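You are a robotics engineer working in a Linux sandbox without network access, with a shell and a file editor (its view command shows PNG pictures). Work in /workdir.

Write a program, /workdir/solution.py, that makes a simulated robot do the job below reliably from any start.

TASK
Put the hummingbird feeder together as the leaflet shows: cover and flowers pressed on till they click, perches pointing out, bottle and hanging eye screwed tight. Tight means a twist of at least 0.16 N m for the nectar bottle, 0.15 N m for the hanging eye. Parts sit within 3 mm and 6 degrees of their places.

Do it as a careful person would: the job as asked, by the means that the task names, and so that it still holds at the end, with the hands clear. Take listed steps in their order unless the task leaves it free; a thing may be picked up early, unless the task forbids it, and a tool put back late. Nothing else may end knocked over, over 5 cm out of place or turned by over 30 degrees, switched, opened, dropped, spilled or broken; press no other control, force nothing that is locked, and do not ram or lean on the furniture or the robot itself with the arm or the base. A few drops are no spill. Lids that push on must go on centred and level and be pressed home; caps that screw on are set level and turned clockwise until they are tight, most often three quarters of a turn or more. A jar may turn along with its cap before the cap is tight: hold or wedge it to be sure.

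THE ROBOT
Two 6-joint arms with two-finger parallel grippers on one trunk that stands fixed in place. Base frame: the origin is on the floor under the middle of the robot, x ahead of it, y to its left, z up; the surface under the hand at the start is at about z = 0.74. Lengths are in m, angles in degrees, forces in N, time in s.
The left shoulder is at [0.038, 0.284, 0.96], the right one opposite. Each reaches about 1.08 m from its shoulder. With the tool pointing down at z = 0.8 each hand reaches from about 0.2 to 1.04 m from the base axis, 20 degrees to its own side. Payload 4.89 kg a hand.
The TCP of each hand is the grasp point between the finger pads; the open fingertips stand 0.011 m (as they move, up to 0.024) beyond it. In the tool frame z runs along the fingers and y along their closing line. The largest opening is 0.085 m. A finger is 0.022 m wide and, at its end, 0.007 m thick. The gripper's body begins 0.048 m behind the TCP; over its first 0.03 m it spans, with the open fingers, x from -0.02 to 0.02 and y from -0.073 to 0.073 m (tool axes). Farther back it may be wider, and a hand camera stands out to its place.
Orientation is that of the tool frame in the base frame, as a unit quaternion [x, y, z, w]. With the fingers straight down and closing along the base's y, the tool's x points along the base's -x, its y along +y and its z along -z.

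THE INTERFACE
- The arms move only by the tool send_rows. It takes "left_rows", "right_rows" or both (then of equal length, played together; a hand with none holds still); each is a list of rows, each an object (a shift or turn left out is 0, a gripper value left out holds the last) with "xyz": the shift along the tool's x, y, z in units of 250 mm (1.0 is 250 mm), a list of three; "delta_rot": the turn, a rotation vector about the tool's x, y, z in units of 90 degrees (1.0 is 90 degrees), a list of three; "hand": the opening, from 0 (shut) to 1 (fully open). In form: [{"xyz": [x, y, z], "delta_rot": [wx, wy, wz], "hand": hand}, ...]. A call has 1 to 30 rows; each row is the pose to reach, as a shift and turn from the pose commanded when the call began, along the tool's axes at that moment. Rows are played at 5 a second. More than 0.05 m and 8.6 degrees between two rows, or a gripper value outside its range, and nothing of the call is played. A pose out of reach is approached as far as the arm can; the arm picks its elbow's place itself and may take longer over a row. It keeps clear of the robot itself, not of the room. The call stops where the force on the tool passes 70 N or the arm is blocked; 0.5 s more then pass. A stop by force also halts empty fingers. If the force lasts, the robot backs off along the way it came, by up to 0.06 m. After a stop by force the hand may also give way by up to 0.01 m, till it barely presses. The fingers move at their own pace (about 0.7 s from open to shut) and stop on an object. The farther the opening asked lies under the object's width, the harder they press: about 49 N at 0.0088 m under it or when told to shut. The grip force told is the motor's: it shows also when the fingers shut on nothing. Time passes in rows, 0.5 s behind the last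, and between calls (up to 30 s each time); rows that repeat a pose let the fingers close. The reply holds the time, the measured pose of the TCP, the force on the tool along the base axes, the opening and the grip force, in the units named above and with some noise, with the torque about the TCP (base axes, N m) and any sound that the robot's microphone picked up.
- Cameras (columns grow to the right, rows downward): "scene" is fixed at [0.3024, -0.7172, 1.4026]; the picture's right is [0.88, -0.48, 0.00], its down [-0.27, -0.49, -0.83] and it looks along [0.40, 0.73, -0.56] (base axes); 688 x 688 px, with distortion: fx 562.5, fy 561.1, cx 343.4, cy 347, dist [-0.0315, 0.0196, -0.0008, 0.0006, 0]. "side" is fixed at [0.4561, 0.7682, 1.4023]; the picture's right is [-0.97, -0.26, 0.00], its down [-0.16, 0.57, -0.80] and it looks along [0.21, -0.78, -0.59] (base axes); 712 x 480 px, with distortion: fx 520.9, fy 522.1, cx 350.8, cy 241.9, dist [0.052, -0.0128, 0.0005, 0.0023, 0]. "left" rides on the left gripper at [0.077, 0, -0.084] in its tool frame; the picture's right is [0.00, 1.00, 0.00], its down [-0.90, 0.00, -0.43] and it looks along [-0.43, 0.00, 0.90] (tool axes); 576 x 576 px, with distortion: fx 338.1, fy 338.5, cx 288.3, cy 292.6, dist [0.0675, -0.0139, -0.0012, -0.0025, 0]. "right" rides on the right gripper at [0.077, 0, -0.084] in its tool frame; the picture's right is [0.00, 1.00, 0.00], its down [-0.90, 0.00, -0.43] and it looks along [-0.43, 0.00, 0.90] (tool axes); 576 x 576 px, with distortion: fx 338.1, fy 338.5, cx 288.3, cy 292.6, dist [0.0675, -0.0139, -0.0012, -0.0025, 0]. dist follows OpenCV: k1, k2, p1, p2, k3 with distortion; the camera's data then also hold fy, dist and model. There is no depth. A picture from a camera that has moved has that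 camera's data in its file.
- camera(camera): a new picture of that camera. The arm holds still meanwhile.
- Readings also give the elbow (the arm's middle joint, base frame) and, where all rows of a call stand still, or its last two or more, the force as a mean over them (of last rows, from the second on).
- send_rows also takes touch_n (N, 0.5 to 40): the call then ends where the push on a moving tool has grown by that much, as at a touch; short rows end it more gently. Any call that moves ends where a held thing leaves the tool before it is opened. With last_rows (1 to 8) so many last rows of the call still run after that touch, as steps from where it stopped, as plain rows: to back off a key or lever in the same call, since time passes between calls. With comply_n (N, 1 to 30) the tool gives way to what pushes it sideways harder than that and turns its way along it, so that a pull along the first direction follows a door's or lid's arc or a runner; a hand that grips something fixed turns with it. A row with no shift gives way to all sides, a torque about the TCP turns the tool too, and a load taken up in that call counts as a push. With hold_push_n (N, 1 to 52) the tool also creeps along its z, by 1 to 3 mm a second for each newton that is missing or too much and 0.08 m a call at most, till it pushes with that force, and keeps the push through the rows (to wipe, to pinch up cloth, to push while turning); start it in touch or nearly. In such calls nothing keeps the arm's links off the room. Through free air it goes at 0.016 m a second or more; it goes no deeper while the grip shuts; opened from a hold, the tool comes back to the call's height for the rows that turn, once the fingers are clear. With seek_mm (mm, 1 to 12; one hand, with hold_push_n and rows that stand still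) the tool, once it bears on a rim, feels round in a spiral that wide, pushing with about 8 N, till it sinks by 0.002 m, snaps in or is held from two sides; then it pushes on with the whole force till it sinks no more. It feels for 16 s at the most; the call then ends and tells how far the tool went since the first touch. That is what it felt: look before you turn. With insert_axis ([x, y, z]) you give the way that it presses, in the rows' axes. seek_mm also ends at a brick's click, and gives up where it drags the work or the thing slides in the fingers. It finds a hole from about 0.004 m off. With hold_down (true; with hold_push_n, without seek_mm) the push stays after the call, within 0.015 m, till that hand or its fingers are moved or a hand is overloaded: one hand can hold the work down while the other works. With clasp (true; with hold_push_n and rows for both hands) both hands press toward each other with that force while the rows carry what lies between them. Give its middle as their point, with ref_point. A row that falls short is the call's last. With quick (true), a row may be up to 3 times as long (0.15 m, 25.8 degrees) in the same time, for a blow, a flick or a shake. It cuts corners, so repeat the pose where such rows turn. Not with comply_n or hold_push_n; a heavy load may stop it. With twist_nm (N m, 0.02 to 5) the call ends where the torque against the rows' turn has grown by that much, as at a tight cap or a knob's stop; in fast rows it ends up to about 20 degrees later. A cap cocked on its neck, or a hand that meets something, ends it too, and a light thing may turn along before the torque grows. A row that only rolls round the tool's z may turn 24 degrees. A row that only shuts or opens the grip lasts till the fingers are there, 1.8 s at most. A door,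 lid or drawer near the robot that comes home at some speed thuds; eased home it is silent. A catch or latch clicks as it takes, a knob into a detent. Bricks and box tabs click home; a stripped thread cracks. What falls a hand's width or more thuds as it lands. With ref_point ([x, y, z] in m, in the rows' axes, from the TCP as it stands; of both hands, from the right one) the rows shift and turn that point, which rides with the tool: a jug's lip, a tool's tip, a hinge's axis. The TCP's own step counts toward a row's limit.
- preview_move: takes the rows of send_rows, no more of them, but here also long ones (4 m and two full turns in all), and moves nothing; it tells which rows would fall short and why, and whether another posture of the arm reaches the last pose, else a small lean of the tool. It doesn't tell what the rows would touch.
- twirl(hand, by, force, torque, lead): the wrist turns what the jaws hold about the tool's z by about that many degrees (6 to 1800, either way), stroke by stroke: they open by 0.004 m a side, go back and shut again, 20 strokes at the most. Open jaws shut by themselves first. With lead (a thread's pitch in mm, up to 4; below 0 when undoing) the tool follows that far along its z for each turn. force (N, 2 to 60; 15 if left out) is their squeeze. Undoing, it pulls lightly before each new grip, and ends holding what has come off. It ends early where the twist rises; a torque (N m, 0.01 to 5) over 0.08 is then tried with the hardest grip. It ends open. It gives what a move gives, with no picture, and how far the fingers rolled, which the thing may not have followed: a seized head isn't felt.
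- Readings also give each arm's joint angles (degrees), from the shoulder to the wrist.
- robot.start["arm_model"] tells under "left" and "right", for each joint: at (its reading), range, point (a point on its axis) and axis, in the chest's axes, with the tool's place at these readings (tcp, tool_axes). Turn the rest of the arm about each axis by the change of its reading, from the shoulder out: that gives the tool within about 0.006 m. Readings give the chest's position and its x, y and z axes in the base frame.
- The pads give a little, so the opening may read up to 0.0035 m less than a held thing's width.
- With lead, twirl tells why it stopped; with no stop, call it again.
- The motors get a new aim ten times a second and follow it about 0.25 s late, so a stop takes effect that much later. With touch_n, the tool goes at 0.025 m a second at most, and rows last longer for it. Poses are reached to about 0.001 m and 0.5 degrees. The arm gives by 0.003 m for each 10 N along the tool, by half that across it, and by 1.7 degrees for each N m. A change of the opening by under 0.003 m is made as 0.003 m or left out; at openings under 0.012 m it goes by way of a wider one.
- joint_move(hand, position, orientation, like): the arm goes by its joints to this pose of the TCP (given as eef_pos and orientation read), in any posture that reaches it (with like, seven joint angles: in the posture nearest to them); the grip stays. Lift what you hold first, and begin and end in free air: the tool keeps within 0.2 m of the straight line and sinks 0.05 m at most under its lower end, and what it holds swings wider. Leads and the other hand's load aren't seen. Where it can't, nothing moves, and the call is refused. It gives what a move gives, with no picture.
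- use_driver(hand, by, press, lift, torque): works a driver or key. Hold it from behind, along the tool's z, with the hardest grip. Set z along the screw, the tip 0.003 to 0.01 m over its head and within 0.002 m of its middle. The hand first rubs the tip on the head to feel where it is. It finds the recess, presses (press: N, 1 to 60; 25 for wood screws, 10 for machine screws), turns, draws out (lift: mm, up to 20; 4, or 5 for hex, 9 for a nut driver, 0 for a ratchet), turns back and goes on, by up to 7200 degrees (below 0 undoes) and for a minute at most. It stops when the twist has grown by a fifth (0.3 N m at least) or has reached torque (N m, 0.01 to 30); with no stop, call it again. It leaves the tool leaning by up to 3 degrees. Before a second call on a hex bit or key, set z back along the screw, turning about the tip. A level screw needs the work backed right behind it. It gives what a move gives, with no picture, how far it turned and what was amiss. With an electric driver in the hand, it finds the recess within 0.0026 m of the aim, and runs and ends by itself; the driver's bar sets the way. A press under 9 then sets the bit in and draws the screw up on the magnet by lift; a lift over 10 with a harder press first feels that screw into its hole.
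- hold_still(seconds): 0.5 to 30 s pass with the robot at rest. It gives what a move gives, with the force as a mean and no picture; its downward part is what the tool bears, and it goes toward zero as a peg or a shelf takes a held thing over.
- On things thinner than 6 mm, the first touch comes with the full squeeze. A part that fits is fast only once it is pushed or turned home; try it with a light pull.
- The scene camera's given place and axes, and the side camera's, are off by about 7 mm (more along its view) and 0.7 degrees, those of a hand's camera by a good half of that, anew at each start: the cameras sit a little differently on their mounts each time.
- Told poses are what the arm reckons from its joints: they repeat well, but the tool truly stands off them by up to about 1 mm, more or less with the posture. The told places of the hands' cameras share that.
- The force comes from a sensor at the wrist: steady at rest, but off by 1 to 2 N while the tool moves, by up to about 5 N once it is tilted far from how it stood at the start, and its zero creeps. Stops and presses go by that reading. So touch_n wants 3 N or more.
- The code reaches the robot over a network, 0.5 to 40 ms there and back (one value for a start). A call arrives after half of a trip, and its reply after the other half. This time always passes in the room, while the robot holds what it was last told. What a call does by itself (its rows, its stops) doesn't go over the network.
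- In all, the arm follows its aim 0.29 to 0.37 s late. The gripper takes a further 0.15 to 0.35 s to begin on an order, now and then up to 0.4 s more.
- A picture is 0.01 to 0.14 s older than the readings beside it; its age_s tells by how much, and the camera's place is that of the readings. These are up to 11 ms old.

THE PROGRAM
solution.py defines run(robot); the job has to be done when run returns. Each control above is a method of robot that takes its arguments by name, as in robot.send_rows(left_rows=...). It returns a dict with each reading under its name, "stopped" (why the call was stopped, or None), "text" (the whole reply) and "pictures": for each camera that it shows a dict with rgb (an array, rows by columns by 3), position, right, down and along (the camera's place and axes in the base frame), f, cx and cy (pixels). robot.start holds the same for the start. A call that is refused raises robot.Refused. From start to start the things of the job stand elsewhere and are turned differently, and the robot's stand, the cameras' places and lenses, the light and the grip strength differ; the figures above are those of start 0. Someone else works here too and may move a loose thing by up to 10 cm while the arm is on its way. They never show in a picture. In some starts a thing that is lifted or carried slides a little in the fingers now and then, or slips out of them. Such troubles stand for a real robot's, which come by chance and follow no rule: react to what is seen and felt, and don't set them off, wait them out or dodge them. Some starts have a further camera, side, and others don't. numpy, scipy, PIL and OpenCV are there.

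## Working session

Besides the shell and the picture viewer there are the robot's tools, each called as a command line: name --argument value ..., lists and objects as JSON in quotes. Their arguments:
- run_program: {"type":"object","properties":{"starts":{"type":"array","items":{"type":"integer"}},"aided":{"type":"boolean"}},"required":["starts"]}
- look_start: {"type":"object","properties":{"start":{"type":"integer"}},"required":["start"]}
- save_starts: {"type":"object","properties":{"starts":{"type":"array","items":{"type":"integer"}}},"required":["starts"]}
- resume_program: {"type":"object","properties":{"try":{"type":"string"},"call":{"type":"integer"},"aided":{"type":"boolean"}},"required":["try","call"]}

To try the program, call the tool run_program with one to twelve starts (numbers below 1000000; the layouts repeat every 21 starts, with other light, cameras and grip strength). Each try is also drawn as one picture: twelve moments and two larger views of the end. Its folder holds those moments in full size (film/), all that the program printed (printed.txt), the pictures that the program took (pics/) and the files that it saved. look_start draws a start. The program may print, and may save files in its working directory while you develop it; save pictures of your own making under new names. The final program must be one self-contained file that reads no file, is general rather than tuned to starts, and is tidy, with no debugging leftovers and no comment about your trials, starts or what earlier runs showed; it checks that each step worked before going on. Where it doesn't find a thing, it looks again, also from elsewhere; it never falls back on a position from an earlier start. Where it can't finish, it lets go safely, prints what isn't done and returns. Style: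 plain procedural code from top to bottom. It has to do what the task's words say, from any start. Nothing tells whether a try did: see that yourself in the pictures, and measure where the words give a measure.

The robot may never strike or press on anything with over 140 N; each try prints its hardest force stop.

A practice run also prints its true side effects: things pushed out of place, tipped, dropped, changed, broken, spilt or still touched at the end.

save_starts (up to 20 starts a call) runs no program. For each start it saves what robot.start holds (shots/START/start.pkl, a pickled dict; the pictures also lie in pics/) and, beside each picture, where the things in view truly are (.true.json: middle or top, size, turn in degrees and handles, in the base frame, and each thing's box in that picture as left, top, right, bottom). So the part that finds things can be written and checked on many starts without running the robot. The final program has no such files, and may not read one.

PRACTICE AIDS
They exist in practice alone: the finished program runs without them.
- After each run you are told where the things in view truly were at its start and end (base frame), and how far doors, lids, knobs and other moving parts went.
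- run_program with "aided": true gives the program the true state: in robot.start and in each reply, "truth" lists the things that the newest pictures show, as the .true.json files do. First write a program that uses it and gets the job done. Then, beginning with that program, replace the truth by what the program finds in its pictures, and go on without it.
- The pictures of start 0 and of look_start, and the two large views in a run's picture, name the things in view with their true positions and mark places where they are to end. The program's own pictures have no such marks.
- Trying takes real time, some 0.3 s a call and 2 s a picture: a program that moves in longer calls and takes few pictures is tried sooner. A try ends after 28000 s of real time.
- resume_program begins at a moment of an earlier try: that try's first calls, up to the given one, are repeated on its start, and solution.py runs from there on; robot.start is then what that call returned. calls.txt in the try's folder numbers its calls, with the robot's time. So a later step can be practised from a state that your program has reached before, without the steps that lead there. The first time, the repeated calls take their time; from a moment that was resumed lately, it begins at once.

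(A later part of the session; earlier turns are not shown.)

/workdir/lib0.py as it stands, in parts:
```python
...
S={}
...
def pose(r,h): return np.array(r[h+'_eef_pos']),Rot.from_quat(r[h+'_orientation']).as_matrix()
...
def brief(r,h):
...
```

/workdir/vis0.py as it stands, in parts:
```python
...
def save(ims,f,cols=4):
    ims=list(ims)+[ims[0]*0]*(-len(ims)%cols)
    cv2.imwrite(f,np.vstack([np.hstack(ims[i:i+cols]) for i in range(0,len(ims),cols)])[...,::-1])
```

```bash
cd /workdir; cat runs/011*/printed.txt | cut -c1-170|head -60;tail -1 runs/011*/calls.txt; python3 -c "
from vis0 import *
save([cv2.resize(l[2]['pictures'][l[1]]['rgb'],(384,384),interpolation=cv2.INTER_AREA) for l in pickle.load(open('runs/011_start0/log.pkl','rb'))],'v/a.png',5)"
```

```text
  grip 0.085 238.6 left [0.7169, -0.0237, 0.7961] F [-0.1, 0.0, -0.1] M [0.01, -0.02, 0.01] w 0.0853 0.0  
  rel [0.   0.   0.08] {} 239.6 left [0.7165, -0.0237, 0.8756] F [-0.3, -0.6, -0.9] M [0.09, -0.06, 0.0] w 0.0853 0.0  
to [0.62 0.3  0.98] 241.9 left [0.6209, 0.3004, 0.9805] F [-0.2, -0.9, -0.9] M [0.13, -0.05, -0.01] w 0.0853 0.1  
to [ 0.8914 -0.2311  0.856 ] 244.4 right [0.8913, -0.2308, 0.855] F [-0.3, 0.6, 0.2] M [-0.1, -0.05, 0.0] w 0.0853 0.1  
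to [ 0.8914 -0.2311  0.816 ] 246.3 right [0.8908, -0.2313, 0.8155] F [-0.8, 0.4, 0.4] M [-0.05, -0.11, 0.01] w 0.0853 0.1  
to [ 0.8914 -0.2311  0.776 ] 247.1 right [0.8922, -0.2306, 0.7762] F [-0.2, 0.8, 0.9] M [-0.11, -0.03, 0.0] w 0.0853 0.0  
  grip 0 249.6 right [0.8914, -0.2312, 0.7763] F [-0.1, 0.5, 0.8] M [-0.08, -0.02, 0.0] w 0.0555 49.1  
  rel [0.  0.  0.1] {'hold': 2} 251.2 right [0.8915, -0.2311, 0.8764] F [-0.7, 0.9, -0.6] M [-0.11, -0.1, -0.02] w 0.0555 48.9  
to [ 0.62   -0.0057  0.9257] 256.9 right [0.6203, -0.0054, 0.9256] F [1.3, -0.1, 0.4] M [-0.07, 0.1, 0.15] w 0.0555 48.6  
   T [('bottle', [0.62, 0.011, 0.93], -91.0, 45), ('holder', [0.968, -0.17, 0.753], -103.0, 0)]
to [0.62   0.0948 1.0148] 259.1 left [0.6211, 0.0947, 1.0149] F [0.9, -0.4, 0.3] M [0.05, 0.19, -0.18] w 0.0853 0.0  
to [0.62   0.0629 0.9829] 260.6 left [0.6195, 0.0629, 0.9829] F [1.2, -0.1, -0.2] M [-0.02, 0.21, -0.2] w 0.0853 0.0  
to [0.62   0.0311 0.9511] 262.5 left [0.6203, 0.0318, 0.9511] F [1.2, -0.1, 0.3] M [0.02, 0.21, -0.21] w 0.0853 0.0  
  grip 0 264.3 left [0.6203, 0.0319, 0.9516] F [1.6, 0.1, 0.8] M [-0.3, 0.3, -0.21] w 0.0561 48.1  
   T [('bottle', [0.62, 0.01, 0.93], -91.0, 45), ('holder', [0.968, -0.17, 0.753], -103.0, 0)]
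  grip 0.085 266.0 right [0.6203, -0.0056, 0.9253] F [1.3, 0.2, 1.1] M [-0.13, 0.1, 0.14] w 0.0853 0.1  
  rel [-0.     -0.0707  0.0707] {} 267.3 right [0.62, -0.0774, 0.9962] F [0.9, 0.1, 0.6] M [-0.07, 0.08, 0.1] w 0.0853 0.0  
to [ 0.6  -0.3   0.98] 270.6 right [0.6002, -0.2997, 0.9805] F [0.0, 1.2, 0.4] M [-0.17, 0.01, 0.0] w 0.0853 0.0  
   T [('bottle', [0.62, 0.01, 0.93], -91.0, 45)]
to [ 0.717  -0.0237  0.909 ] 274.2 left [0.7159, -0.0239, 0.9085] F [-0.2, -0.4, -0.2] M [0.06, -0.04, 0.0] w 0.0555 46.5  
to [ 0.717  -0.0237  0.882 ] 276.1 left [0.7171, -0.0238, 0.8819] F [0.2, -0.1, 0.5] M [0.01, 0.02, 0.01] w 0.0555 46.9  
  rel [ 0.     0.    -0.025] {'step': 0.001, 'touch_n': 4} 279.9 left [0.7168, -0.0237, 0.8707] F [0.1, 0.3, 0.6] M [-0.05, -0.04, 0.01] w 0.0555 46.7 STOP stopped in row
   T [(' cover', [0.717, -0.024, 0.773], -87.0, 0), ('bottle', [0.717, -0.024, 0.84], -6.0, 0), ('holder', [0.968, -0.17, 0.753], -103.0, 0)]
  push 5 {} 281.5 left [0.7169, -0.0237, 0.8707] F [-0.6, 0.6, 3.9] M [-0.01, 0.02, 0.02] w 0.0555 47.1  
  push 10 {} 283.1 left [0.7169, -0.0237, 0.8707] F [-1.9, 1.8, 11.5] M [0.01, 0.13, 0.01] w 0.0555 46.5  
   T [(' cover', [0.717, -0.024, 0.773], -87.0, 0), ('bottle', [0.717, -0.024, 0.84], -6.0, 0), ('holder', [0.968, -0.17, 0.753], -103.0, 0)]
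215 283.1 s camera
```

View /workdir/v/a.png

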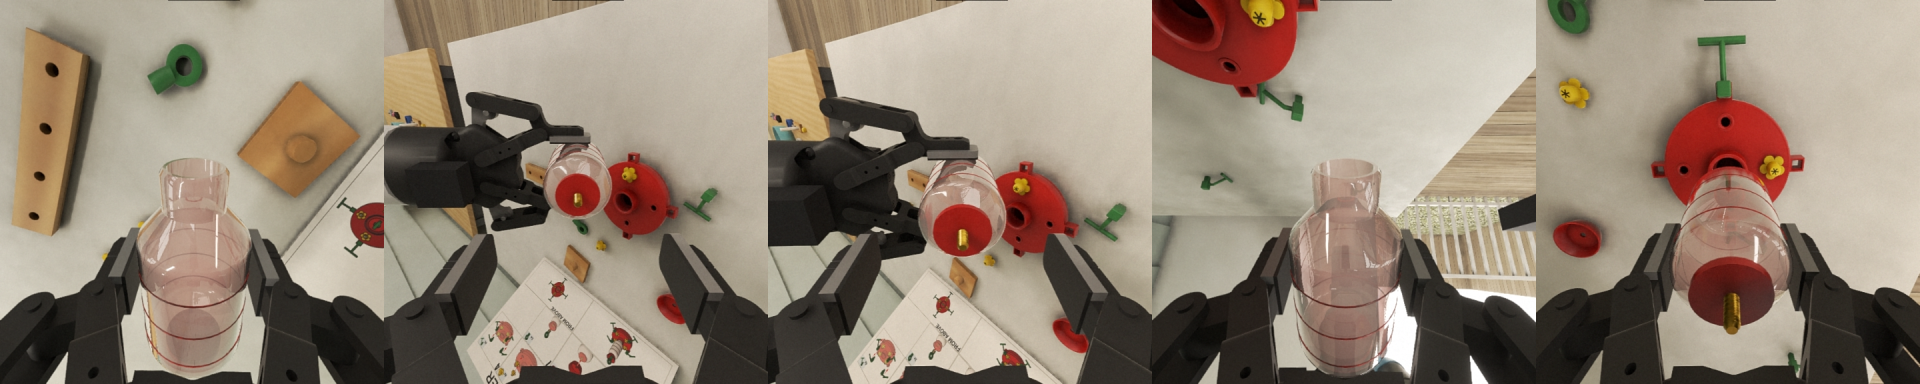

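```bash
cd /workdir; ls; ls runs; cat lib0.py; cat e9.py
```

```text
all.txt
e1.py
e2.py
e3.py
e4.py
e5.py
e6.py
e7.py
e8.py
e9.py
lib0.py
m1.py
m2.py
m3.py
m4.py
mont.py
pics
runs
shots
show.py
solution.py
start0
t1.py
v
v1.py
vis0.py
003_start0
004_start0
005_start0
006_start0
007_start0
008_start0
009_start0
010_start0
011_start0
import numpy as np, pickle, time, json
from scipy.spatial.transform import Rotation as Rot
DOWN=np.array([[-1.,0,0],[0,1,0],[0,0,-1]])
CAMP=np.array([0.077,0,-0.084])
S={}
def rz(d): return Rot.from_euler('z',d,degrees=True).as_matrix()
def ry(d): return Rot.from_euler('y',d,degrees=True).as_matrix()
def rx(d): return Rot.from_euler('x',d,degrees=True).as_matrix()
def pose(r,h): return np.array(r[h+'_eef_pos']),Rot.from_quat(r[h+'_orientation']).as_matrix()
def init(robot):
    S['robot']=robot;S['r']=robot.start;S['log']=[]
    for h in('left','right'): S[h]=pose(robot.start,h)
def brief(r,h):
    return ' '.join(str(x) for x in(r['clock'],h,r[h+'_eef_pos'],'F',r[h+'_contact_force'],'M',r[h+'_moment'],'w',r[h+'_gripper_width'],r[h+'_finger_force'],'STOP' if r['stopped'] else ''))
def go(h,p,R=None,hand=None,step=0.045,dstep=8,hold=0,**kw):
    robot=S['robot'];p0,R0=S[h]
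    p=np.array(p,float)
    if R is None:R=R0
    rv=Rot.from_matrix(R0.T@R).as_rotvec()
    n=max(1,int(np.ceil(max(np.linalg.norm(p-p0)/step,np.degrees(np.linalg.norm(rv))/dstep))))
    P=[(p0+(p-p0)*k/n,R0@Rot.from_rotvec(rv*k/n).as_matrix()) for k in range(1,n+1)]
    P+=[P[-1]]*hold
    while P:
        part,P=P[:30],P[30:]
        p0,R0=S[h];rows=[]
        for q,Q in part:
            row={'xyz':(R0.T@(q-p0)/0.25).tolist(),'delta_rot':(Rot.from_matrix(R0.T@Q).as_rotvec()/(np.pi/2)).tolist()}
            if hand is not None: row['hand']=hand
            rows.append(row)
        r=robot.send_rows(**{h+'_rows':rows},**kw);S['r']=r
        S[h]=part[-1]
        if r['stopped']:
            S[h]=pose(r,h);break
    return r
def snap(h,tag=''):
    r=S['robot'].camera(camera=h)
    S['log'].append((tag,h,r))
    return r
def aim(target,R,dist):
    along=R@np.array([-0.431,0,0.902])
    return np.array(target)-along*dist-R@CAMP
def fk(model,q):
    R=np.eye(3);t=np.zeros(3);pts=[];axs=[]
    for j in range(7):
        a=np.array(model['axis'][j]);c=np.array(model['point'][j])
        pts.append(R@c+t);axs.append(R@a)
        if j==2: continue
        Q=Rot.from_rotvec(a/np.linalg.norm(a)*np.radians(q[j]-model['at'][j])).as_matrix()
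        t=t+R@(c-Q@c);R=R@Q
    ch=np.array([0,0,0.96])
    return R@np.array(model['tcp'])+t+ch,R@np.array(model['tool_axes']).T,np.array(pts)+ch,np.array(axs)
def ik(model,q,p,R):
    q=np.array(q,float);lo,hi=np.array(model['range']).T
    for it in range(60):
        p1,R1,pts,axs=fk(model,q)
        e=np.r_[p-p1,0.3*Rot.from_matrix(R@R1.T).as_rotvec()]
        if np.linalg.norm(e)<2e-4: break
        J=np.vstack([np.cross(axs,p1-pts).T,0.3*axs.T])
        d=np.degrees(J.T@np.linalg.solve(J@J.T+1e-4*np.eye(6),e))
        q=np.clip(q+d*min(1,15/np.abs(d).max()),lo,hi)
    return q,np.linalg.norm(e)
def extra(r): return ' | '.join(l[:200].split('; the commanded')[0] for l in r['text'].split('\n') if not l.startswith(('left_','right_','chest','clock','left joints','right joints')))
def rel(h,d,R=None,**kw):
    S[h]=pose(S['r'],h)
    r=go(h,S[h][0]+np.array(d),R,**kw);print('  rel',np.round(d,4),{k:v for k,v in kw.items()},brief(r,h),extra(r));return r
def to(h,p,R=None,fine=False,**kw):
    S[h]=pose(S['r'],h)
    if R is None:R=S[h][1]
    r=go(h,p,R,**kw)
    if fine:
        S[h]=pose(S['r'],h);r=go(h,p,R,hold=1)
    print('to',np.round(p,4),brief(r,h),extra(r));return r
def grip(h,w):
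    r=S['robot'].send_rows(**{h+'_rows':[{'hand':float(np.clip(w/0.085,0,1))}]*3});S['r']=r;print('  grip',w,brief(r,h),extra(r));return r
def tip(w): return 0.011+np.sqrt(0.05715**2-(w/2-0.0053)**2)-0.0434
def push(h,F,n=5,**kw):
    r=S['robot'].send_rows(**{h+'_rows':[{}]*n},hold_push_n=F,**kw);S['r']=r;print('  push',F,kw,brief(r,h),extra(r));return r
def truth(name):
    for t in S['robot'].camera(camera='scene')['truth']:
        if name in t['name']: print('   T',t['name'],t['centre'],t['yaw'],t['tilt'],t['foot_top_z'])
def frame(z,x):
    z=np.array(z,float);z/=np.linalg.norm(z);x=np.array(x,float);x-=z*(x@z);x/=np.linalg.norm(x);return np.c_[x,np.cross(z,x),z]
def tp(*names,cam='side'):
    r=S['robot'].camera(camera=cam)
    print('   T',[(t['name'][-6:],t['centre'],t['yaw'],t['tilt']) for t in r['truth'] if any(n in t['name'] for n in names)])
def roll(h,deg,step=8,**kw):
    n=int(np.ceil(abs(deg)/step))
    r=S['robot'].send_rows(**{h+'_rows':[{'delta_rot':[0,0,deg*k/n/90]} for k in range(1,n+1)]},**kw);S['r']=r;print('  roll',deg,kw,brief(r,h),r[h+'_joint angles'][6],extra(r));return r
def run(robot):
    S['robot']=robot;S['r']=robot.hold_still(seconds=0.5);S['log']=[]
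    for h in('left','right'): S[h]=pose(S['r'],h)
    grip('left',0.085);rel('left',[0,0,0.08]);to('left',[0.62,0.3,0.98],DOWN)
    h='right';u=rz(-68)@[1,0,0];g=np.array([0.897,-0.245,0.768])-0.015*u
    R=frame([0,0,-1],-u);p=g+[0,0,0.008]
    to(h,p+[0,0,0.08],R);to(h,p+[0,0,0.04],R,fine=True);to(h,p,R);grip(h,0);rel(h,[0,0,0.1],hold=2);snap(h,'bottle held')
    H=np.array([0.62,0,0.92]);a=np.array([0,1,1])/2**.5;za=np.array([0,1,-1])/2**.5
    to(h,H-0.008*za,frame(za,-a),fine=True);tp('bottle')
    h='left';R=frame(-a,[-1,0,0]);p=H+a*0.044
    to(h,p+a*0.09,R,hold=2);snap(h,'see bottle');to(h,p+a*0.045,R,hold=2);snap(h,'see bottle');to(h,p,R,fine=True);snap('right','both');grip(h,0);tp('bottle')
    grip('right',0.085);rel('right',-za*0.1);to('right',[0.6,-0.3,0.98],DOWN);tp('bottle')
    C=np.array([0.717,-0.0237,0]);z=0.787+0.092
    to(h,C+[0,0,z+0.03],rz(90)@DOWN,hold=2);snap(h,'bottle held2');to(h,C+[0,0,z+0.003],rz(90)@DOWN,fine=True)
    rel(h,[0,0,-0.025],step=0.001,touch_n=4);tp('bottle','cover')
    push(h,5);push(h,10);tp('bottle','cover')
    pickle.dump(S['log'],open('log.pkl','wb'))
```

```bash
cd /workdir; cat vis0.py; cat m1.py; cat all.txt | head -80
```

```text
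import numpy as np, cv2, pickle
from scipy.spatial.transform import Rotation as Rot
from scipy.ndimage import map_coordinates
from scipy.optimize import least_squares
def rv(v): return Rot.from_rotvec(v).as_matrix()
def rz(d): return Rot.from_euler('z',d,degrees=True).as_matrix()
def mkview(pic,hand):
    rgb=pic['rgb'].astype(np.float32)
    Rc=np.array([pic['right'],pic['down'],pic['along']]).T
    u,s,vt=np.linalg.svd(Rc);Rc=u@vt
    px=rgb[::4,::4].reshape(-1,3);mx=px.max(1);sat=(mx-px.min(1))/(mx+1)
    g=px[(sat<0.28)&(mx>90)]
    w=np.median(g/g.mean(1,keepdims=True),axis=0)
    rgb=rgb/w
    sm=cv2.GaussianBlur(rgb,(0,0),0.7);r,g,b=sm[...,0],sm[...,1],sm[...,2]
    M={}
    M['red']=((r-g)/(r+12)>0.36)&((g-b)/(r+12)<0.13)
    M['yellow']=((g-b)/(r+12)>0.42)&(g>0.66*r)&(r>0.95*g)
    M['green']=((g-np.maximum(r,b))/(g+12)>0.17)
    M['dark']=(sm.max(2)<75)&(sm.max(2)-sm.min(2)<14)
    K=np.array([[pic['f'],0,pic['cx']],[0,pic['fy'],pic['cy']],[0,0,1]])
    return dict(rgb=rgb,M=M,C=np.array(pic['position']),R=Rc,K=K,D=np.array(pic['dist'],float),hand=hand,f=pic['f'],raw=pic['rgb'])
def edges(v,col,fill=True,mask=None):
    m=(v['M'][col] if mask is None else mask).astype(np.uint8)
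    cs,_=cv2.findContours(m,cv2.RETR_EXTERNAL if fill else cv2.RETR_LIST,cv2.CHAIN_APPROX_NONE)
    cs=[c for c in cs if len(c)>20]
    if not cs: return np.zeros((0,2)),np.zeros((0,2))
    P=np.vstack(cs)[:,0].astype(float)
    s=cv2.GaussianBlur(m.astype(np.float32),(0,0),1.5)
    gx,gy=cv2.Sobel(s,cv2.CV_32F,1,0),cv2.Sobel(s,cv2.CV_32F,0,1)
    i=P.astype(int);N=-np.c_[gx[i[:,1],i[:,0]],gy[i[:,1],i[:,0]]];N/=np.linalg.norm(N,axis=1,keepdims=True)+1e-9
    t=np.arange(-2,3.01,0.5)
    Q=P[:,None]+t[None,:,None]*N[:,None]
    c=np.stack([map_coordinates(v['rgb'][...,k],[Q[...,1],Q[...,0]],order=1,mode='nearest') for k in range(3)],-1)
    a,b=c[:,0],c[:,-1];d=a-b
    al=np.clip(np.einsum('ntk,nk->nt',c-b[:,None],d)/((d*d).sum(1)[:,None]+1e-6),0,1)
    off=-2+0.5*(al.sum(1)-0.5)
    P=P+off[:,None]*N
    o=np.clip(np.round(Q[:,-1]).astype(int),0,m.shape[0]-1)
    ok=(P.min(1)>4)&(P.max(1)<m.shape[0]-5)&(m[o[:,1],o[:,0]]==0)&~v['M']['dark'][o[:,1],o[:,0]]
    P=P[ok]
    return cv2.undistortPoints(P[:,None],v['K'],v['D'])[:,0],P
def cam(v,cal): return v['C']+v['R']@cal[:3],v['R']@rv(cal[3:])
def proj(v,cal,X):
    C,R=cam(v,cal);Y=(X-C)@R;return Y[:,:2]/Y[:,2:]
def pix(v,n): return cv2.projectPoints(np.c_[n,np.ones(len(n))],np.zeros(3),np.zeros(3),v['K'],v['D'])[0][:,0]
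def hull(U): return cv2.convexHull((U*1000).astype(np.float32),returnPoints=False)[:,0]
def sd(v,cal,prims,E):
    out=[]
    for X in prims:
        U=proj(v,cal,X);H=U[hull(U)];e=np.roll(H,-1,0)-H
        L=np.linalg.norm(e,axis=1);k=L>1e-7
        n=(np.c_[e[:,1],-e[:,0]]/np.maximum(L,1e-12)[:,None])[k]
        out.append((E@n.T-(n*H[k]).sum(1)).max(1))
    return np.min(out,0)*v['f']
def lathe(prof,n=48,c=(0,0)):
    a=np.arange(n)*2*np.pi/n;k=2/(1+np.cos(np.pi/n))
    return np.vstack([np.c_[c[0]+k*r*np.cos(a),c[1]+k*r*np.sin(a),np.full(n,z)] for r,z in prof])
def box(x0,x1,y0,y1,z0,z1): return np.array([[x,y,z] for x in(x0,x1) for y in(y0,y1) for z in(z0,z1)],float)
def rod(a,b,r,n=16):
    a,b=np.array(a,float),np.array(b,float);L=np.linalg.norm(b-a)
    Q=Rot.align_vectors([(b-a)/L],[[0,0,1]])[0].as_matrix()
    return lathe([(r,0),(r,L)],n)@Q.T+a
def draw(v,cal,prims,P=None,sc=4,pad=10,size=None):
    Us=[pix(v,proj(v,cal,X)) for X in prims];A=np.vstack(Us)
    c=(A.min(0)+A.max(0))/2;h=(A.max(0)-A.min(0)).max()/2+pad
    size=size or int(2*h*sc);sc=size/2/h
    M=np.array([[sc,0,size/2-c[0]*sc],[0,sc,size/2-c[1]*sc]])
    im=cv2.warpAffine(v['raw'],M,(size,size),flags=cv2.INTER_CUBIC)
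    for U in Us:
        H=U[hull(U/1000)]@M[:,:2].T+M[:,2];cv2.polylines(im,[np.round(H*16).astype(np.int32)],True,(0,255,255),1,cv2.LINE_AA,4)
    if P is not None:
        for p in P@M[:,:2].T+M[:,2]:
            if 0<=p[0]<size-1 and 0<=p[1]<size-1: im[int(round(p[1])),int(round(p[0]))]=(0,0,255)
    return im
def save(ims,f,cols=4):
    ims=list(ims)+[ims[0]*0]*(-len(ims)%cols)
    cv2.imwrite(f,np.vstack([np.hstack(ims[i:i+cols]) for i in range(0,len(ims),cols)])[...,::-1])
from vis0 import *
np.set_printoptions(precision=2,suppress=True,linewidth=150)
L3=pickle.load(open('runs/003_start0/log.pkl','rb'));L4=pickle.load(open('runs/004_start0/log.pkl','rb'))
def V(l): return mkview(l[2]['pictures'][l[1]],l[1])
def cover(s):
    R,H,ro,w,zt,rc,zc,ch,zb=s
    return [lathe([(R,0),(R,H-ch),(R-ch,H)],96),lathe([(rc,H),(rc,zc)])]+[box(55,ro,-w,w,zb,zt)@rz(90*k).T for k in range(4)]
def perch(s):
    bx,by,z0,z1,px,py,xb,rb,Lb,xe,ze,ra,zb,ch=s
    return [np.vstack([box(-bx+ch,bx-ch,-by+ch,by-ch,z0,z1),box(-bx,bx,-by+ch,by-ch,z0+ch,z1-ch),box(-bx+ch,bx-ch,-by,by,z0+ch,z1-ch)]),box(-px,px,-py,py,0,z0),rod([xb,-Lb,zb],[xb,Lb,zb],rb),rod([0,0,ze],[xe,0,ze],ra),rod([xe,0,ze],[xb,0,zb],ra)]
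def flower(s):
    rs,z0,z1,rp,cp,rk,zk,rt,zt=s
    return [lathe([(rs,0),(rs,z0)],24),lathe([(rk,z0),(rk,zk),(rt,zt)],24)]+[lathe([(rp,z0),(rp,z1)],20,(cp,0))@rz(72*k).T for k in range(5)]
def cup(s):
    r0,r1,z1,r2,z2=s
    return [lathe([(r0,0),(r1,z1),(r2,z2)],96)]
def eye(s):
    rs,zs,zc,R,t=s
    return [lathe([(rs,0),(rs,zs)],32),rod([0,-t,zc],[0,t,zc],R,40)]
def place(prims,p,base=np.eye(3)):
    R=rz(p[3])@Rot.from_euler('xy',p[4:6],degrees=True).as_matrix()@base
    return [(X@R.T+p[:3])/1000 for X in prims]
def solve(objs,cal0,freecal=True):
    # objs: (fn,s0,p0,free pose idx,col,views,base)
    x0=[*cal0]
    for o in objs: x0+=[*o[1],*np.array(o[2],float)[o[3]]]
    x0=np.array(x0,float)
    def unpack(x):
        cal=np.r_[x[:3]/1000,np.radians(x[3:6])];i=6;out=[]
        for o in objs:
            s=x[i:i+len(o[1])];i+=len(s);p=np.array(o[2],float);p[o[3]]=x[i:i+len(o[3])];i+=len(o[3]);out.append((s,p))
        return cal,out
    EE=[[edges(v,o[4]) for v in o[5]] for o in objs]
    x=x0
    for gate,sc in((25,4),(5,1),(2,.4)):
        cal,out=unpack(x)
        sel=[[E[np.abs(sd(v,cal,place(o[0](s),p,o[6]),E))<gate][::2] for v,(E,P) in zip(o[5],ee)] for o,ee,(s,p) in zip(objs,EE,out)]
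        def f(x):
            cal,out=unpack(x);r=[]
            for o,ss,(s,p) in zip(objs,sel,out):
                pr=place(o[0](s),p,o[6])
                r+=[sd(v,cal,pr,E) for v,E in zip(o[5],ss)]
            return np.r_[np.concatenate(r),0.1*(x-x0)[6:],(0.05 if freecal else 100)*(x-x0)[:6]]
        x=least_squares(f,x,loss='soft_l1',f_scale=sc,diff_step=None,max_nfev=12).x
    cal,out=unpack(x);print('cal',x[:6]);ims=[]
    for o,ss,ee,(s,p) in zip(objs,sel,EE,out):
        pr=place(o[0](s),p,o[6])
        print(o[0].__name__,s,p,np.array([np.std(sd(v,cal,pr,E)) for v,E in zip(o[5],ss)]))
        ims.append([draw(v,cal,pr,P,size=400) for v,(E,P) in zip(o[5],ee)])
    return x[:6],ims
if __name__=='__main__':
    I=np.eye(3)
    c,ims=solve([(cover,[63,12,77.5,7,14,19,28,1,0],[737,212,740,-87,0,0],[0,1,3],'red',[V(l) for l in L4[:6]],I),
      (perch,[6,6,11,29,4,4,39,3,20,13,14,2.5,3,1],[587+17*.927,345-17*.375,740,158,0,0],[0,1,3,5],'green',[V(l) for l in L4[6:11]],I),
      (cup,[20,26.5,15,27,16],[903,77,740,0,0,0],[0,1],'red',[V(l) for l in [L4[11]]+L3[-3:]],I)],np.zeros(6))
    A=[ims[0][3],ims[0][4],ims[1][0],ims[1][1],ims[1][2],ims[2][0]]
    from scipy.spatial.transform import Rotation
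    B=Rotation.from_euler('yz',[0,90],degrees=True).as_matrix();B=Rotation.from_euler('y',98,degrees=True).as_matrix()@B
    c,ims=solve([(flower,[4,8,10,4.5,8.5,6.5,19,4.5,22],[649,-230,740,84,0,0],[0,1,3],'yellow',[V(l) for l in L4[12:17]],I),
      (cup,[54,60,6,60,28],[715,-27,740,0,0,0],[0,1],'red',[V(l) for l in [L4[17]]+L3[14:17]],I),
      (eye,[8,18,29.5,14.5,4.5],[843-22*np.cos(np.radians(40)),-156-22*np.sin(np.radians(40)),749,50,0,0],[0,1,2,3,4,5],'green',[V(l) for l in L4[18:20]+L3[5:8]],B)],np.zeros(6))
    save(A+[ims[0][0],ims[0][2],ims[1][0],ims[2][0],ims[2][1],ims[2][3]],'v/a.png')
stopped None
text 'clock: 0.0\nleft_eef_pos: [0.5205, 0.208, 1.078]\nleft_orientation: [0.0, 1.0, 0.0, 0.0]\nleft_contact_force: [0.0, 0.0, 0.0]\nleft_moment: [0.0, 0.0, 0.0]\nleft_gripper_width: 0.0853\nleft_finger_force: 0.0\nleft_joint angles: [9.3, 0.3, 0.0, 99.3, 99.6, 90.0, 9.3]\nleft_elbow: [0.061, 0.4129, 1.385]\nright_eef_pos: [0.6565, -0.2784, 1.0868]\nright_orientation: [0.001, 1.0, 0.0, 0.0]\nright_contact_force: [0.0, 0.0, 0.0]\nright_moment: [0.0, 0.0, 0.0]\nright_gripper_width: 0.0853\nright_finger_force: 0.0\nright_joint angles: [0.8, 14.8, 0.0, 81.3, 96.2, 90.0, 0.8]\nright_elbow: [0.1681, -0.4122, 1.3709]\nchest position: [0.0001, 0.0, 0.9599]\nchest axes: [[1.0, -0.0004, 0.0], [0.0004, 1.0, 0.0], [0.0, 0.0, 1.0]]'
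clock 0.0
left_eef_pos [0.5205, 0.208, 1.078]
left_orientation [0.0, 1.0, 0.0, 0.0]
left_contact_force [0.0, 0.0, 0.0]
left_moment [0.0, 0.0, 0.0]
left_gripper_width 0.0853
left_finger_force 0.0
left_joint angles [9.3, 0.3, 0.0, 99.3, 99.6, 90.0, 9.3]
left_elbow [0.061, 0.4129, 1.385]
right_eef_pos [0.6565, -0.2784, 1.0868]
right_orientation [0.001, 1.0, 0.0, 0.0]
right_contact_force [0.0, 0.0, 0.0]
right_moment [0.0, 0.0, 0.0]
right_gripper_width 0.0853
right_finger_force 0.0
right_joint angles [0.8, 14.8, 0.0, 81.3, 96.2, 90.0, 0.8]
right_elbow [0.1681, -0.4122, 1.3709]
chest position [0.0001, 0.0, 0.9599]
chest axes [[1.0, -0.0004, 0.0], [0.0004, 1.0, 0.0], [0.0, 0.0, 1.0]]
scene {'position': array([ 0.3024, -0.7172,  1.4026]), 'right': array([ 0.8768, -0.4808,  0.    ]), 'down': array([-0.2688, -0.4901, -0.8292]), 'along': array([ 0.3987,  0.727 , -0.559 ]), 'f': 562.5, 'cx': 343.4, 'cy': 347.0, 'fy': 561.1, 'dist': array([-0.0315,  0.0196, -0.0008,  0.0006,  0.    ]), 'model': 'radial', 'age_s': 0.129, 'rgb': (688, 688, 3)}
right {'position': array([ 0.579 , -0.2782,  1.1716]), 'right': array([ 3.e-04,  1.e+00, -4.e-04]), 'down': array([ 9.021e-01, -1.000e-04,  4.315e-01]), 'along': array([ 4.315e-01, -6.000e-04, -9.021e-01]), 'f': 338.1, 'cx': 288.3, 'cy': 292.6, 'fy': 338.5, 'dist': array([ 0.0675, -0.0139, -0.0012, -0.0025,  0.    ]), 'model': 'radial', 'age_s': 0.121, 'rgb': (576, 576, 3)}
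left {'position': array([0.4443, 0.2082, 1.1625]), 'right': array([ 2.e-04,  1.e+00, -3.e-04]), 'down': array([ 9.023e-01, -1.000e-04,  4.311e-01]), 'along': array([ 4.311e-01, -4.000e-04, -9.023e-01]), 'f': 338.1, 'cx': 288.3, 'cy': 292.6, 'fy': 338.5, 'dist': array([ 0.0675, -0.0139, -0.0012, -0.0025,  0.    ]), 'model': 'radial', 'age_s': 0.119, 'rgb': (576, 576, 3)}
side {'position': array([0.4561, 0.7682, 1.4023]), 'right': array([-0.9652, -0.2615,  0.    ]), 'down': array([-0.1556,  0.5743, -0.8037]), 'along': array([ 0.2102, -0.7758, -0.595 ]), 'f': 520.9, 'cx': 350.8, 'cy': 241.9, 'fy': 522.1, 'dist': array([ 0.052 , -0.0128,  0.0005,  0.0023,  0.    ]), 'model': 'radial', 'age_s': 0.116, 'rgb': (480, 712, 3)}
arm_model {'left': {'at': [9.34, 0.27, 0.0, 99.26, 99.56, 89.99, 9.33], 'range': [[-170.0, 170.0], [-95.0, 112.0], [0.0, 0.0], [2.0, 164.0], [-66.0, 273.0], [-170.0, 170.0], [-175.0, 175.0]], 'point': [[0.06, 0.42, 0.0], [0.0376, 0.2838, 0.0], [0.0376, 0.2838, 0.0], [0.0609, 0.4128, 0.425], [0.4423, 0.35, 0.36], [0.4217, 0.2247, 0.36], [0.5204, 0.2084, 0.2601]], 'axis': [[0.0, 0.0, -1.0], [0.1624, 0.9867, 0.0], [0.0, 0.0, 0.0], [0.1624, 0.9867, 0.0], [-0.1624, -0.9867, 0.0], [0.9867, -0.1624, 0.0004], [-0.0003, 0.0003, 1.0]], 'slides': [False, False, False, False, False, False, False], 'tcp': [0.5205, 0.2084, 0.118], 'tool_axes': [[-1.0, 0.0003, -0.0003], [0.0003, 1.0, -0.0003], [0.0003, -0.0003, -1.0]]}, 'right': {'at': [0.78, 14.82, 0.0, 81.34, 96.2, 90.02, 0.8], 'range': [[-170.0, 170.0], [-95.0, 112.0], [0.0, 0.0], [2.0, 164.0], [-66.0, 273.0], [-170.0, 170.0], [-175.0, 175.0]], 'point': [[0.06, -0.42, 0.0], [0.0581, -0.282, 0.0], [0.0581, -0.282, 0.0], [0.1686, -0.4115, 0.4109], [0.5583, -0.4062, 0.3688], [0.5566, -0.2793, 0.3688], [0.6566, -0.2779, 0.2689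]], 'axis': [[0.0, 0.0, 1.0], [-0.0135, 0.9999, 0.0], [0.0, 0.0, 0.0], [-0.0135, 0.9999, 0.0], [0.0135, -0.9999, 0.0], [-0.9999, -0.0135, -0.0008], [0.0008, -0.0004, -1.0]], 'slides': [False, False, False, False, False, False, False], 'tcp': [0.6568, -0.278, 0.1269], 'tool_axes': [[-1.0, 0.0005, -0.0008], [0.0005, 1.0, -0.0004], [0.0008, -0.0004, -1.0]]}}
--- 0 ['scene', 'right', 'left', 'side'] [0.5205, 0.208, 1.078] [0.6565, -0.2784, 1.0868] [0.0001, 0.0, 0.9599]
   ant moat [0.903, 0.077, 0.748] [0.054, 0.054, 0.016] 119.0 0 [0.74, 0.756] 
   feeder cover [0.737, 0.212, 0.754] [0.155, 0.155, 0.028] -87.0 0 [0.74, 0.768] 
   feeding flower [0.649, -0.23, 0.751] [0.025, 0.024, 0.022] 84.0 0 [0.74, 0.762] 
   feeding flower [0.843, -0.37, 0.751] [0.025, 0.024, 0.022] 21.0 0 [0.74, 0.762] 
   feeding flower [0.861, -0.089, 0.751] [0.025, 0.024, 0.022] 107.0 0 [0.74, 0.762] 
   feeding flower [0.869, -0.311, 0.751] [0.025, 0.024, 0.022] 94.0 0 [0.74, 0.762] 
   flower holder [0.755, -0.265, 0.747] [0.184, 0.04, 0.014] -90.0 0 [0.74, 0.754] 
   hanging eye [0.843, -0.156, 0.747] [0.029, 0.016, 0.044] 140.0 98 [0.736, 0.758] 
   nectar basin [0.715, -0.027, 0.754] [0.12, 0.12, 0.028] 3.0 0 [0.74, 0.768] 
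   nectar bottle [0.897, -0.245, 0.768] [0.056, 0.056, 0.126] -68.0 90 [0.74, 0.796] 
   perch [0.587, 0.345, 0.754] [0.048, 0.04, 0.029] 158.0 0 [0.739, 0.768] 
   perch [0.617, -0.163, 0.754] [0.048, 0.04, 0.029] -125.0 0 [0.739, 0.768] 
   perch [0.692, 0.08, 0.754] [0.048, 0.04, 0.029] -19.0 0 [0.739, 0.768] 
   perch [0.886, 0.312, 0.754] [0.048, 0.04, 0.029] 180.0 0 [0.739, 0.768] 
--- 1 ['scene', 'right', 'left', 'side'] [0.6247, 0.2596, 1.0795] [0.6651, -0.1815, 1.0206] [-0.0001, 0.0001, 0.96]
   ant moat [0.929, -0.337, 0.748] [0.054, 0.054, 0.016] 45.0 0 [0.74, 0.756] 
   bottle holder [0.94, -0.16, 0.753] [0.076, 0.076, 0.026] -90.0 0 [0.74, 0.766] 
   feeder cover [0.909, 0.184, 0.754] [0.155, 0.155, 0.028] 25.0 0 [0.74, 0.768] 
   feeding flower [0.588, -0.19, 0.751] [0.025, 0.024, 0.022] 48.0 0 [0.74, 0.762] 
   feeding flower [0.813, -0.21, 0.751] [0.025, 0.024, 0.022] 52.0 0 [0.74, 0.762] 
   feeding flower [0.819, -0.277, 0.751] [0.025, 0.024, 0.022] -98.0 0 [0.74, 0.762] 
   feeding flower [0.992, -0.071, 0.751] [0.025, 0.024, 0.022] 20.0 0 [0.74, 0.762] 
   flower holder [0.755, -0.215, 0.747] [0.184, 0.04, 0.014] -90.0 0 [0.74, 0.754] 
   hanging eye [0.847, -0.152, 0.747] [0.029, 0.016, 0.044] 68.0 98 [0.736, 0.758] 
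   nectar basin [0.874, -0.023, 0.754] [0.12, 0.12, 0.028] -148.0 0 [0.74, 0.768] 
   nectar bottle [0.71, -0.035, 0.768] [0.056, 0.056, 0.126] -119.0 90 [0.74, 0.796] 
   perch [0.696, 0.309, 0.754] [0.048, 0.04, 0.029] 69.0 0 [0.739, 0.768] 
   perch [0.719, 0.085, 0.754] [0.048, 0.04, 0.029] 73.0 0 [0.739, 0.768] 
   perch [0.723, 0.394, 0.754] [0.048, 0.04, 0.029] -18.0 0 [0.739, 0.768] 
   perch [0.752, 0.176, 0.754] [0.048, 0.04, 0.029] -101.0 0 [0.739, 0.768] 
--- 2 ['scene', 'right', 'left', 'side'] [0.5529, 0.2405, 0.9877] [0.6307, -0.2666, 0.9784] [0.0003, 0.0001, 0.9599]
   ant moat [0.877, -0.417, 0.748] [0.054, 0.054, 0.016] -170.0 0 [0.74, 0.756] 
   bottle holder [0.937, -0.211, 0.753] [0.076, 0.076, 0.026] -85.0 0 [0.74, 0.766] 
   feeder cover [0.831, 0.155, 0.754] [0.155, 0.155, 0.028] -79.0 0 [0.74, 0.768] 
   feeding flower [0.696, 0.039, 0.751] [0.025, 0.024, 0.022] -143.0 0 [0.74, 0.762] 
   feeding flower [0.774, -0.444, 0.751] [0.025, 0.024, 0.022] 145.0 0 [0.74, 0.762] 
   feeding flower [0.782, 0.031, 0.751] [0.025, 0.024, 0.022] -56.0 0 [0.74, 0.762] 
   feeding flower [0.829, -0.253, 0.751] [0.025, 0.024, 0.022] -64.0 0 [0.74, 0.762] 
   flower holder [0.755, -0.265, 0.747] [0.184, 0.04, 0.014] -90.0 0 [0.74, 0.754] 
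   hanging eye [0.839, -0.172, 0.747] [0.029, 0.016, 0.044] 81.0 98 [0.736, 0.758] 
   nectar basin [0.878, -0.037, 0.754] [0.12, 0.12, 0.028] -88.0 0 [0.74, 0.768] 
   nectar bottle [0.999, -0.17, 0.768] [0.056, 0.056, 0.126] -5.0 90 [0.728, 0.808] 
   perch [0.553, 0.25, 0.754] [0.048, 0.04, 0.029] -68.0 0 [0.739, 0.768] 
   perch [0.591, 0.003, 0.754] [0.048, 0.04, 0.029] -26.0 0 [0.739, 0.768] 
   perch [0.614, 0.131, 0.754] [0.048, 0.04, 0.029] -71.0 0 [0.739, 0.768] 
   perch [0.808, 0.291, 0.754] [0.048, 0.04, 0.029] -175.0 0 [0.739, 0.768] 
--- 3 ['scene', 'right', 'left', 'side'] [0.5924, 0.2497, 1.0057] [0.5208, -0.2068, 1.0805] [-0.0001, -0.0, 0.9599]
   ant moat [0.884, -0.325, 0.748] [0.054, 0.054, 0.016] 166.0 0 [0.74, 0.756] 
   feeder cover [0.806, 0.231, 0.754] [0.155, 0.155, 0.028] -74.0 0 [0.74, 0.768] 
   feeding flower [0.668, 0.083, 0.751] [0.025, 0.024, 0.022] 80.0 0 [0.74, 0.762] 
   feeding flower [0.67, -0.268, 0.751] [0.025, 0.024, 0.022] -147.0 0 [0.74, 0.762] 
   feeding flower [0.74, 0.104, 0.751] [0.025, 0.024, 0.022] 35.0 0 [0.74, 0.762] 
   feeding flower [0.808, -0.019, 0.751] [0.025, 0.024, 0.022] 169.0 0 [0.74, 0.762] 
```

View /workdir/start0/pics/000_scene.png

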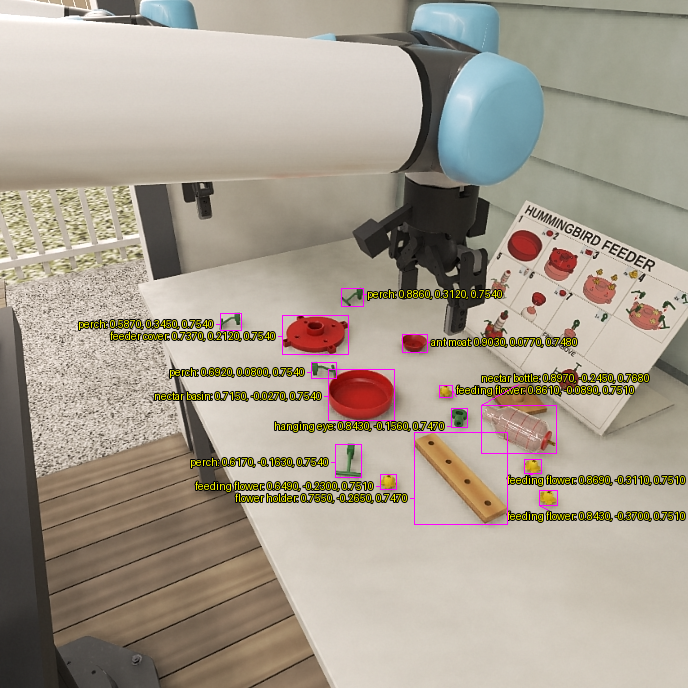

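```bash
cd /workdir; tail -8 runs/011_start0/calls.txt | cut -c1-300; ls runs/011_start0; ls v | head -50
```

```text
208 274.2 s camera
209 275.1 s send_rows
210 276.1 s send_rows
211 279.9 s send_rows
212 279.9 s camera
213 281.5 s send_rows
214 283.1 s send_rows
215 283.1 s camera
calls.txt
film
film.png
log.pkl
pics
printed.txt
solution.py
a.png
b.png
c.png
leaf.png
sides.png
```

```bash
cd /workdir; cat > e10.py <<'EOF'
def tp(*names,cam='side'):
    r=S['robot'].camera(camera=cam)
    print('   T',[(t['name'][-6:],t['centre'],t['yaw'],t['tilt']) for t in r['truth'] if any(n in t['name'] for n in names)])
def roll(h,deg,step=8,**kw):
    n=int(np.ceil(abs(deg)/step))
    r=S['robot'].send_rows(**{h+'_rows':[{'delta_rot':[0,0,deg*k/n/90]} for k in range(1,n+1)]+[{'delta_rot':[0,0,deg/90]}]*2},**kw);S['r']=r;print('  roll',deg,kw,brief(r,h),r[h+'_joint angles'][6],extra(r));return r
def run(robot):
    S['robot']=robot;S['r']=robot.hold_still(seconds=0.5);S['log']=[]
    for h in('left','right'): S[h]=pose(S['r'],h)
    h='left'
    print(brief(S['r'],h),S['r'][h+'_joint angles'])
    for k in range(5):
        roll(h,45,hold_push_n=8,twist_nm=0.2);tp('bottle','cover')
EOF
cat lib0.py e10.py > solution.py
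```

```text
(no output)
```

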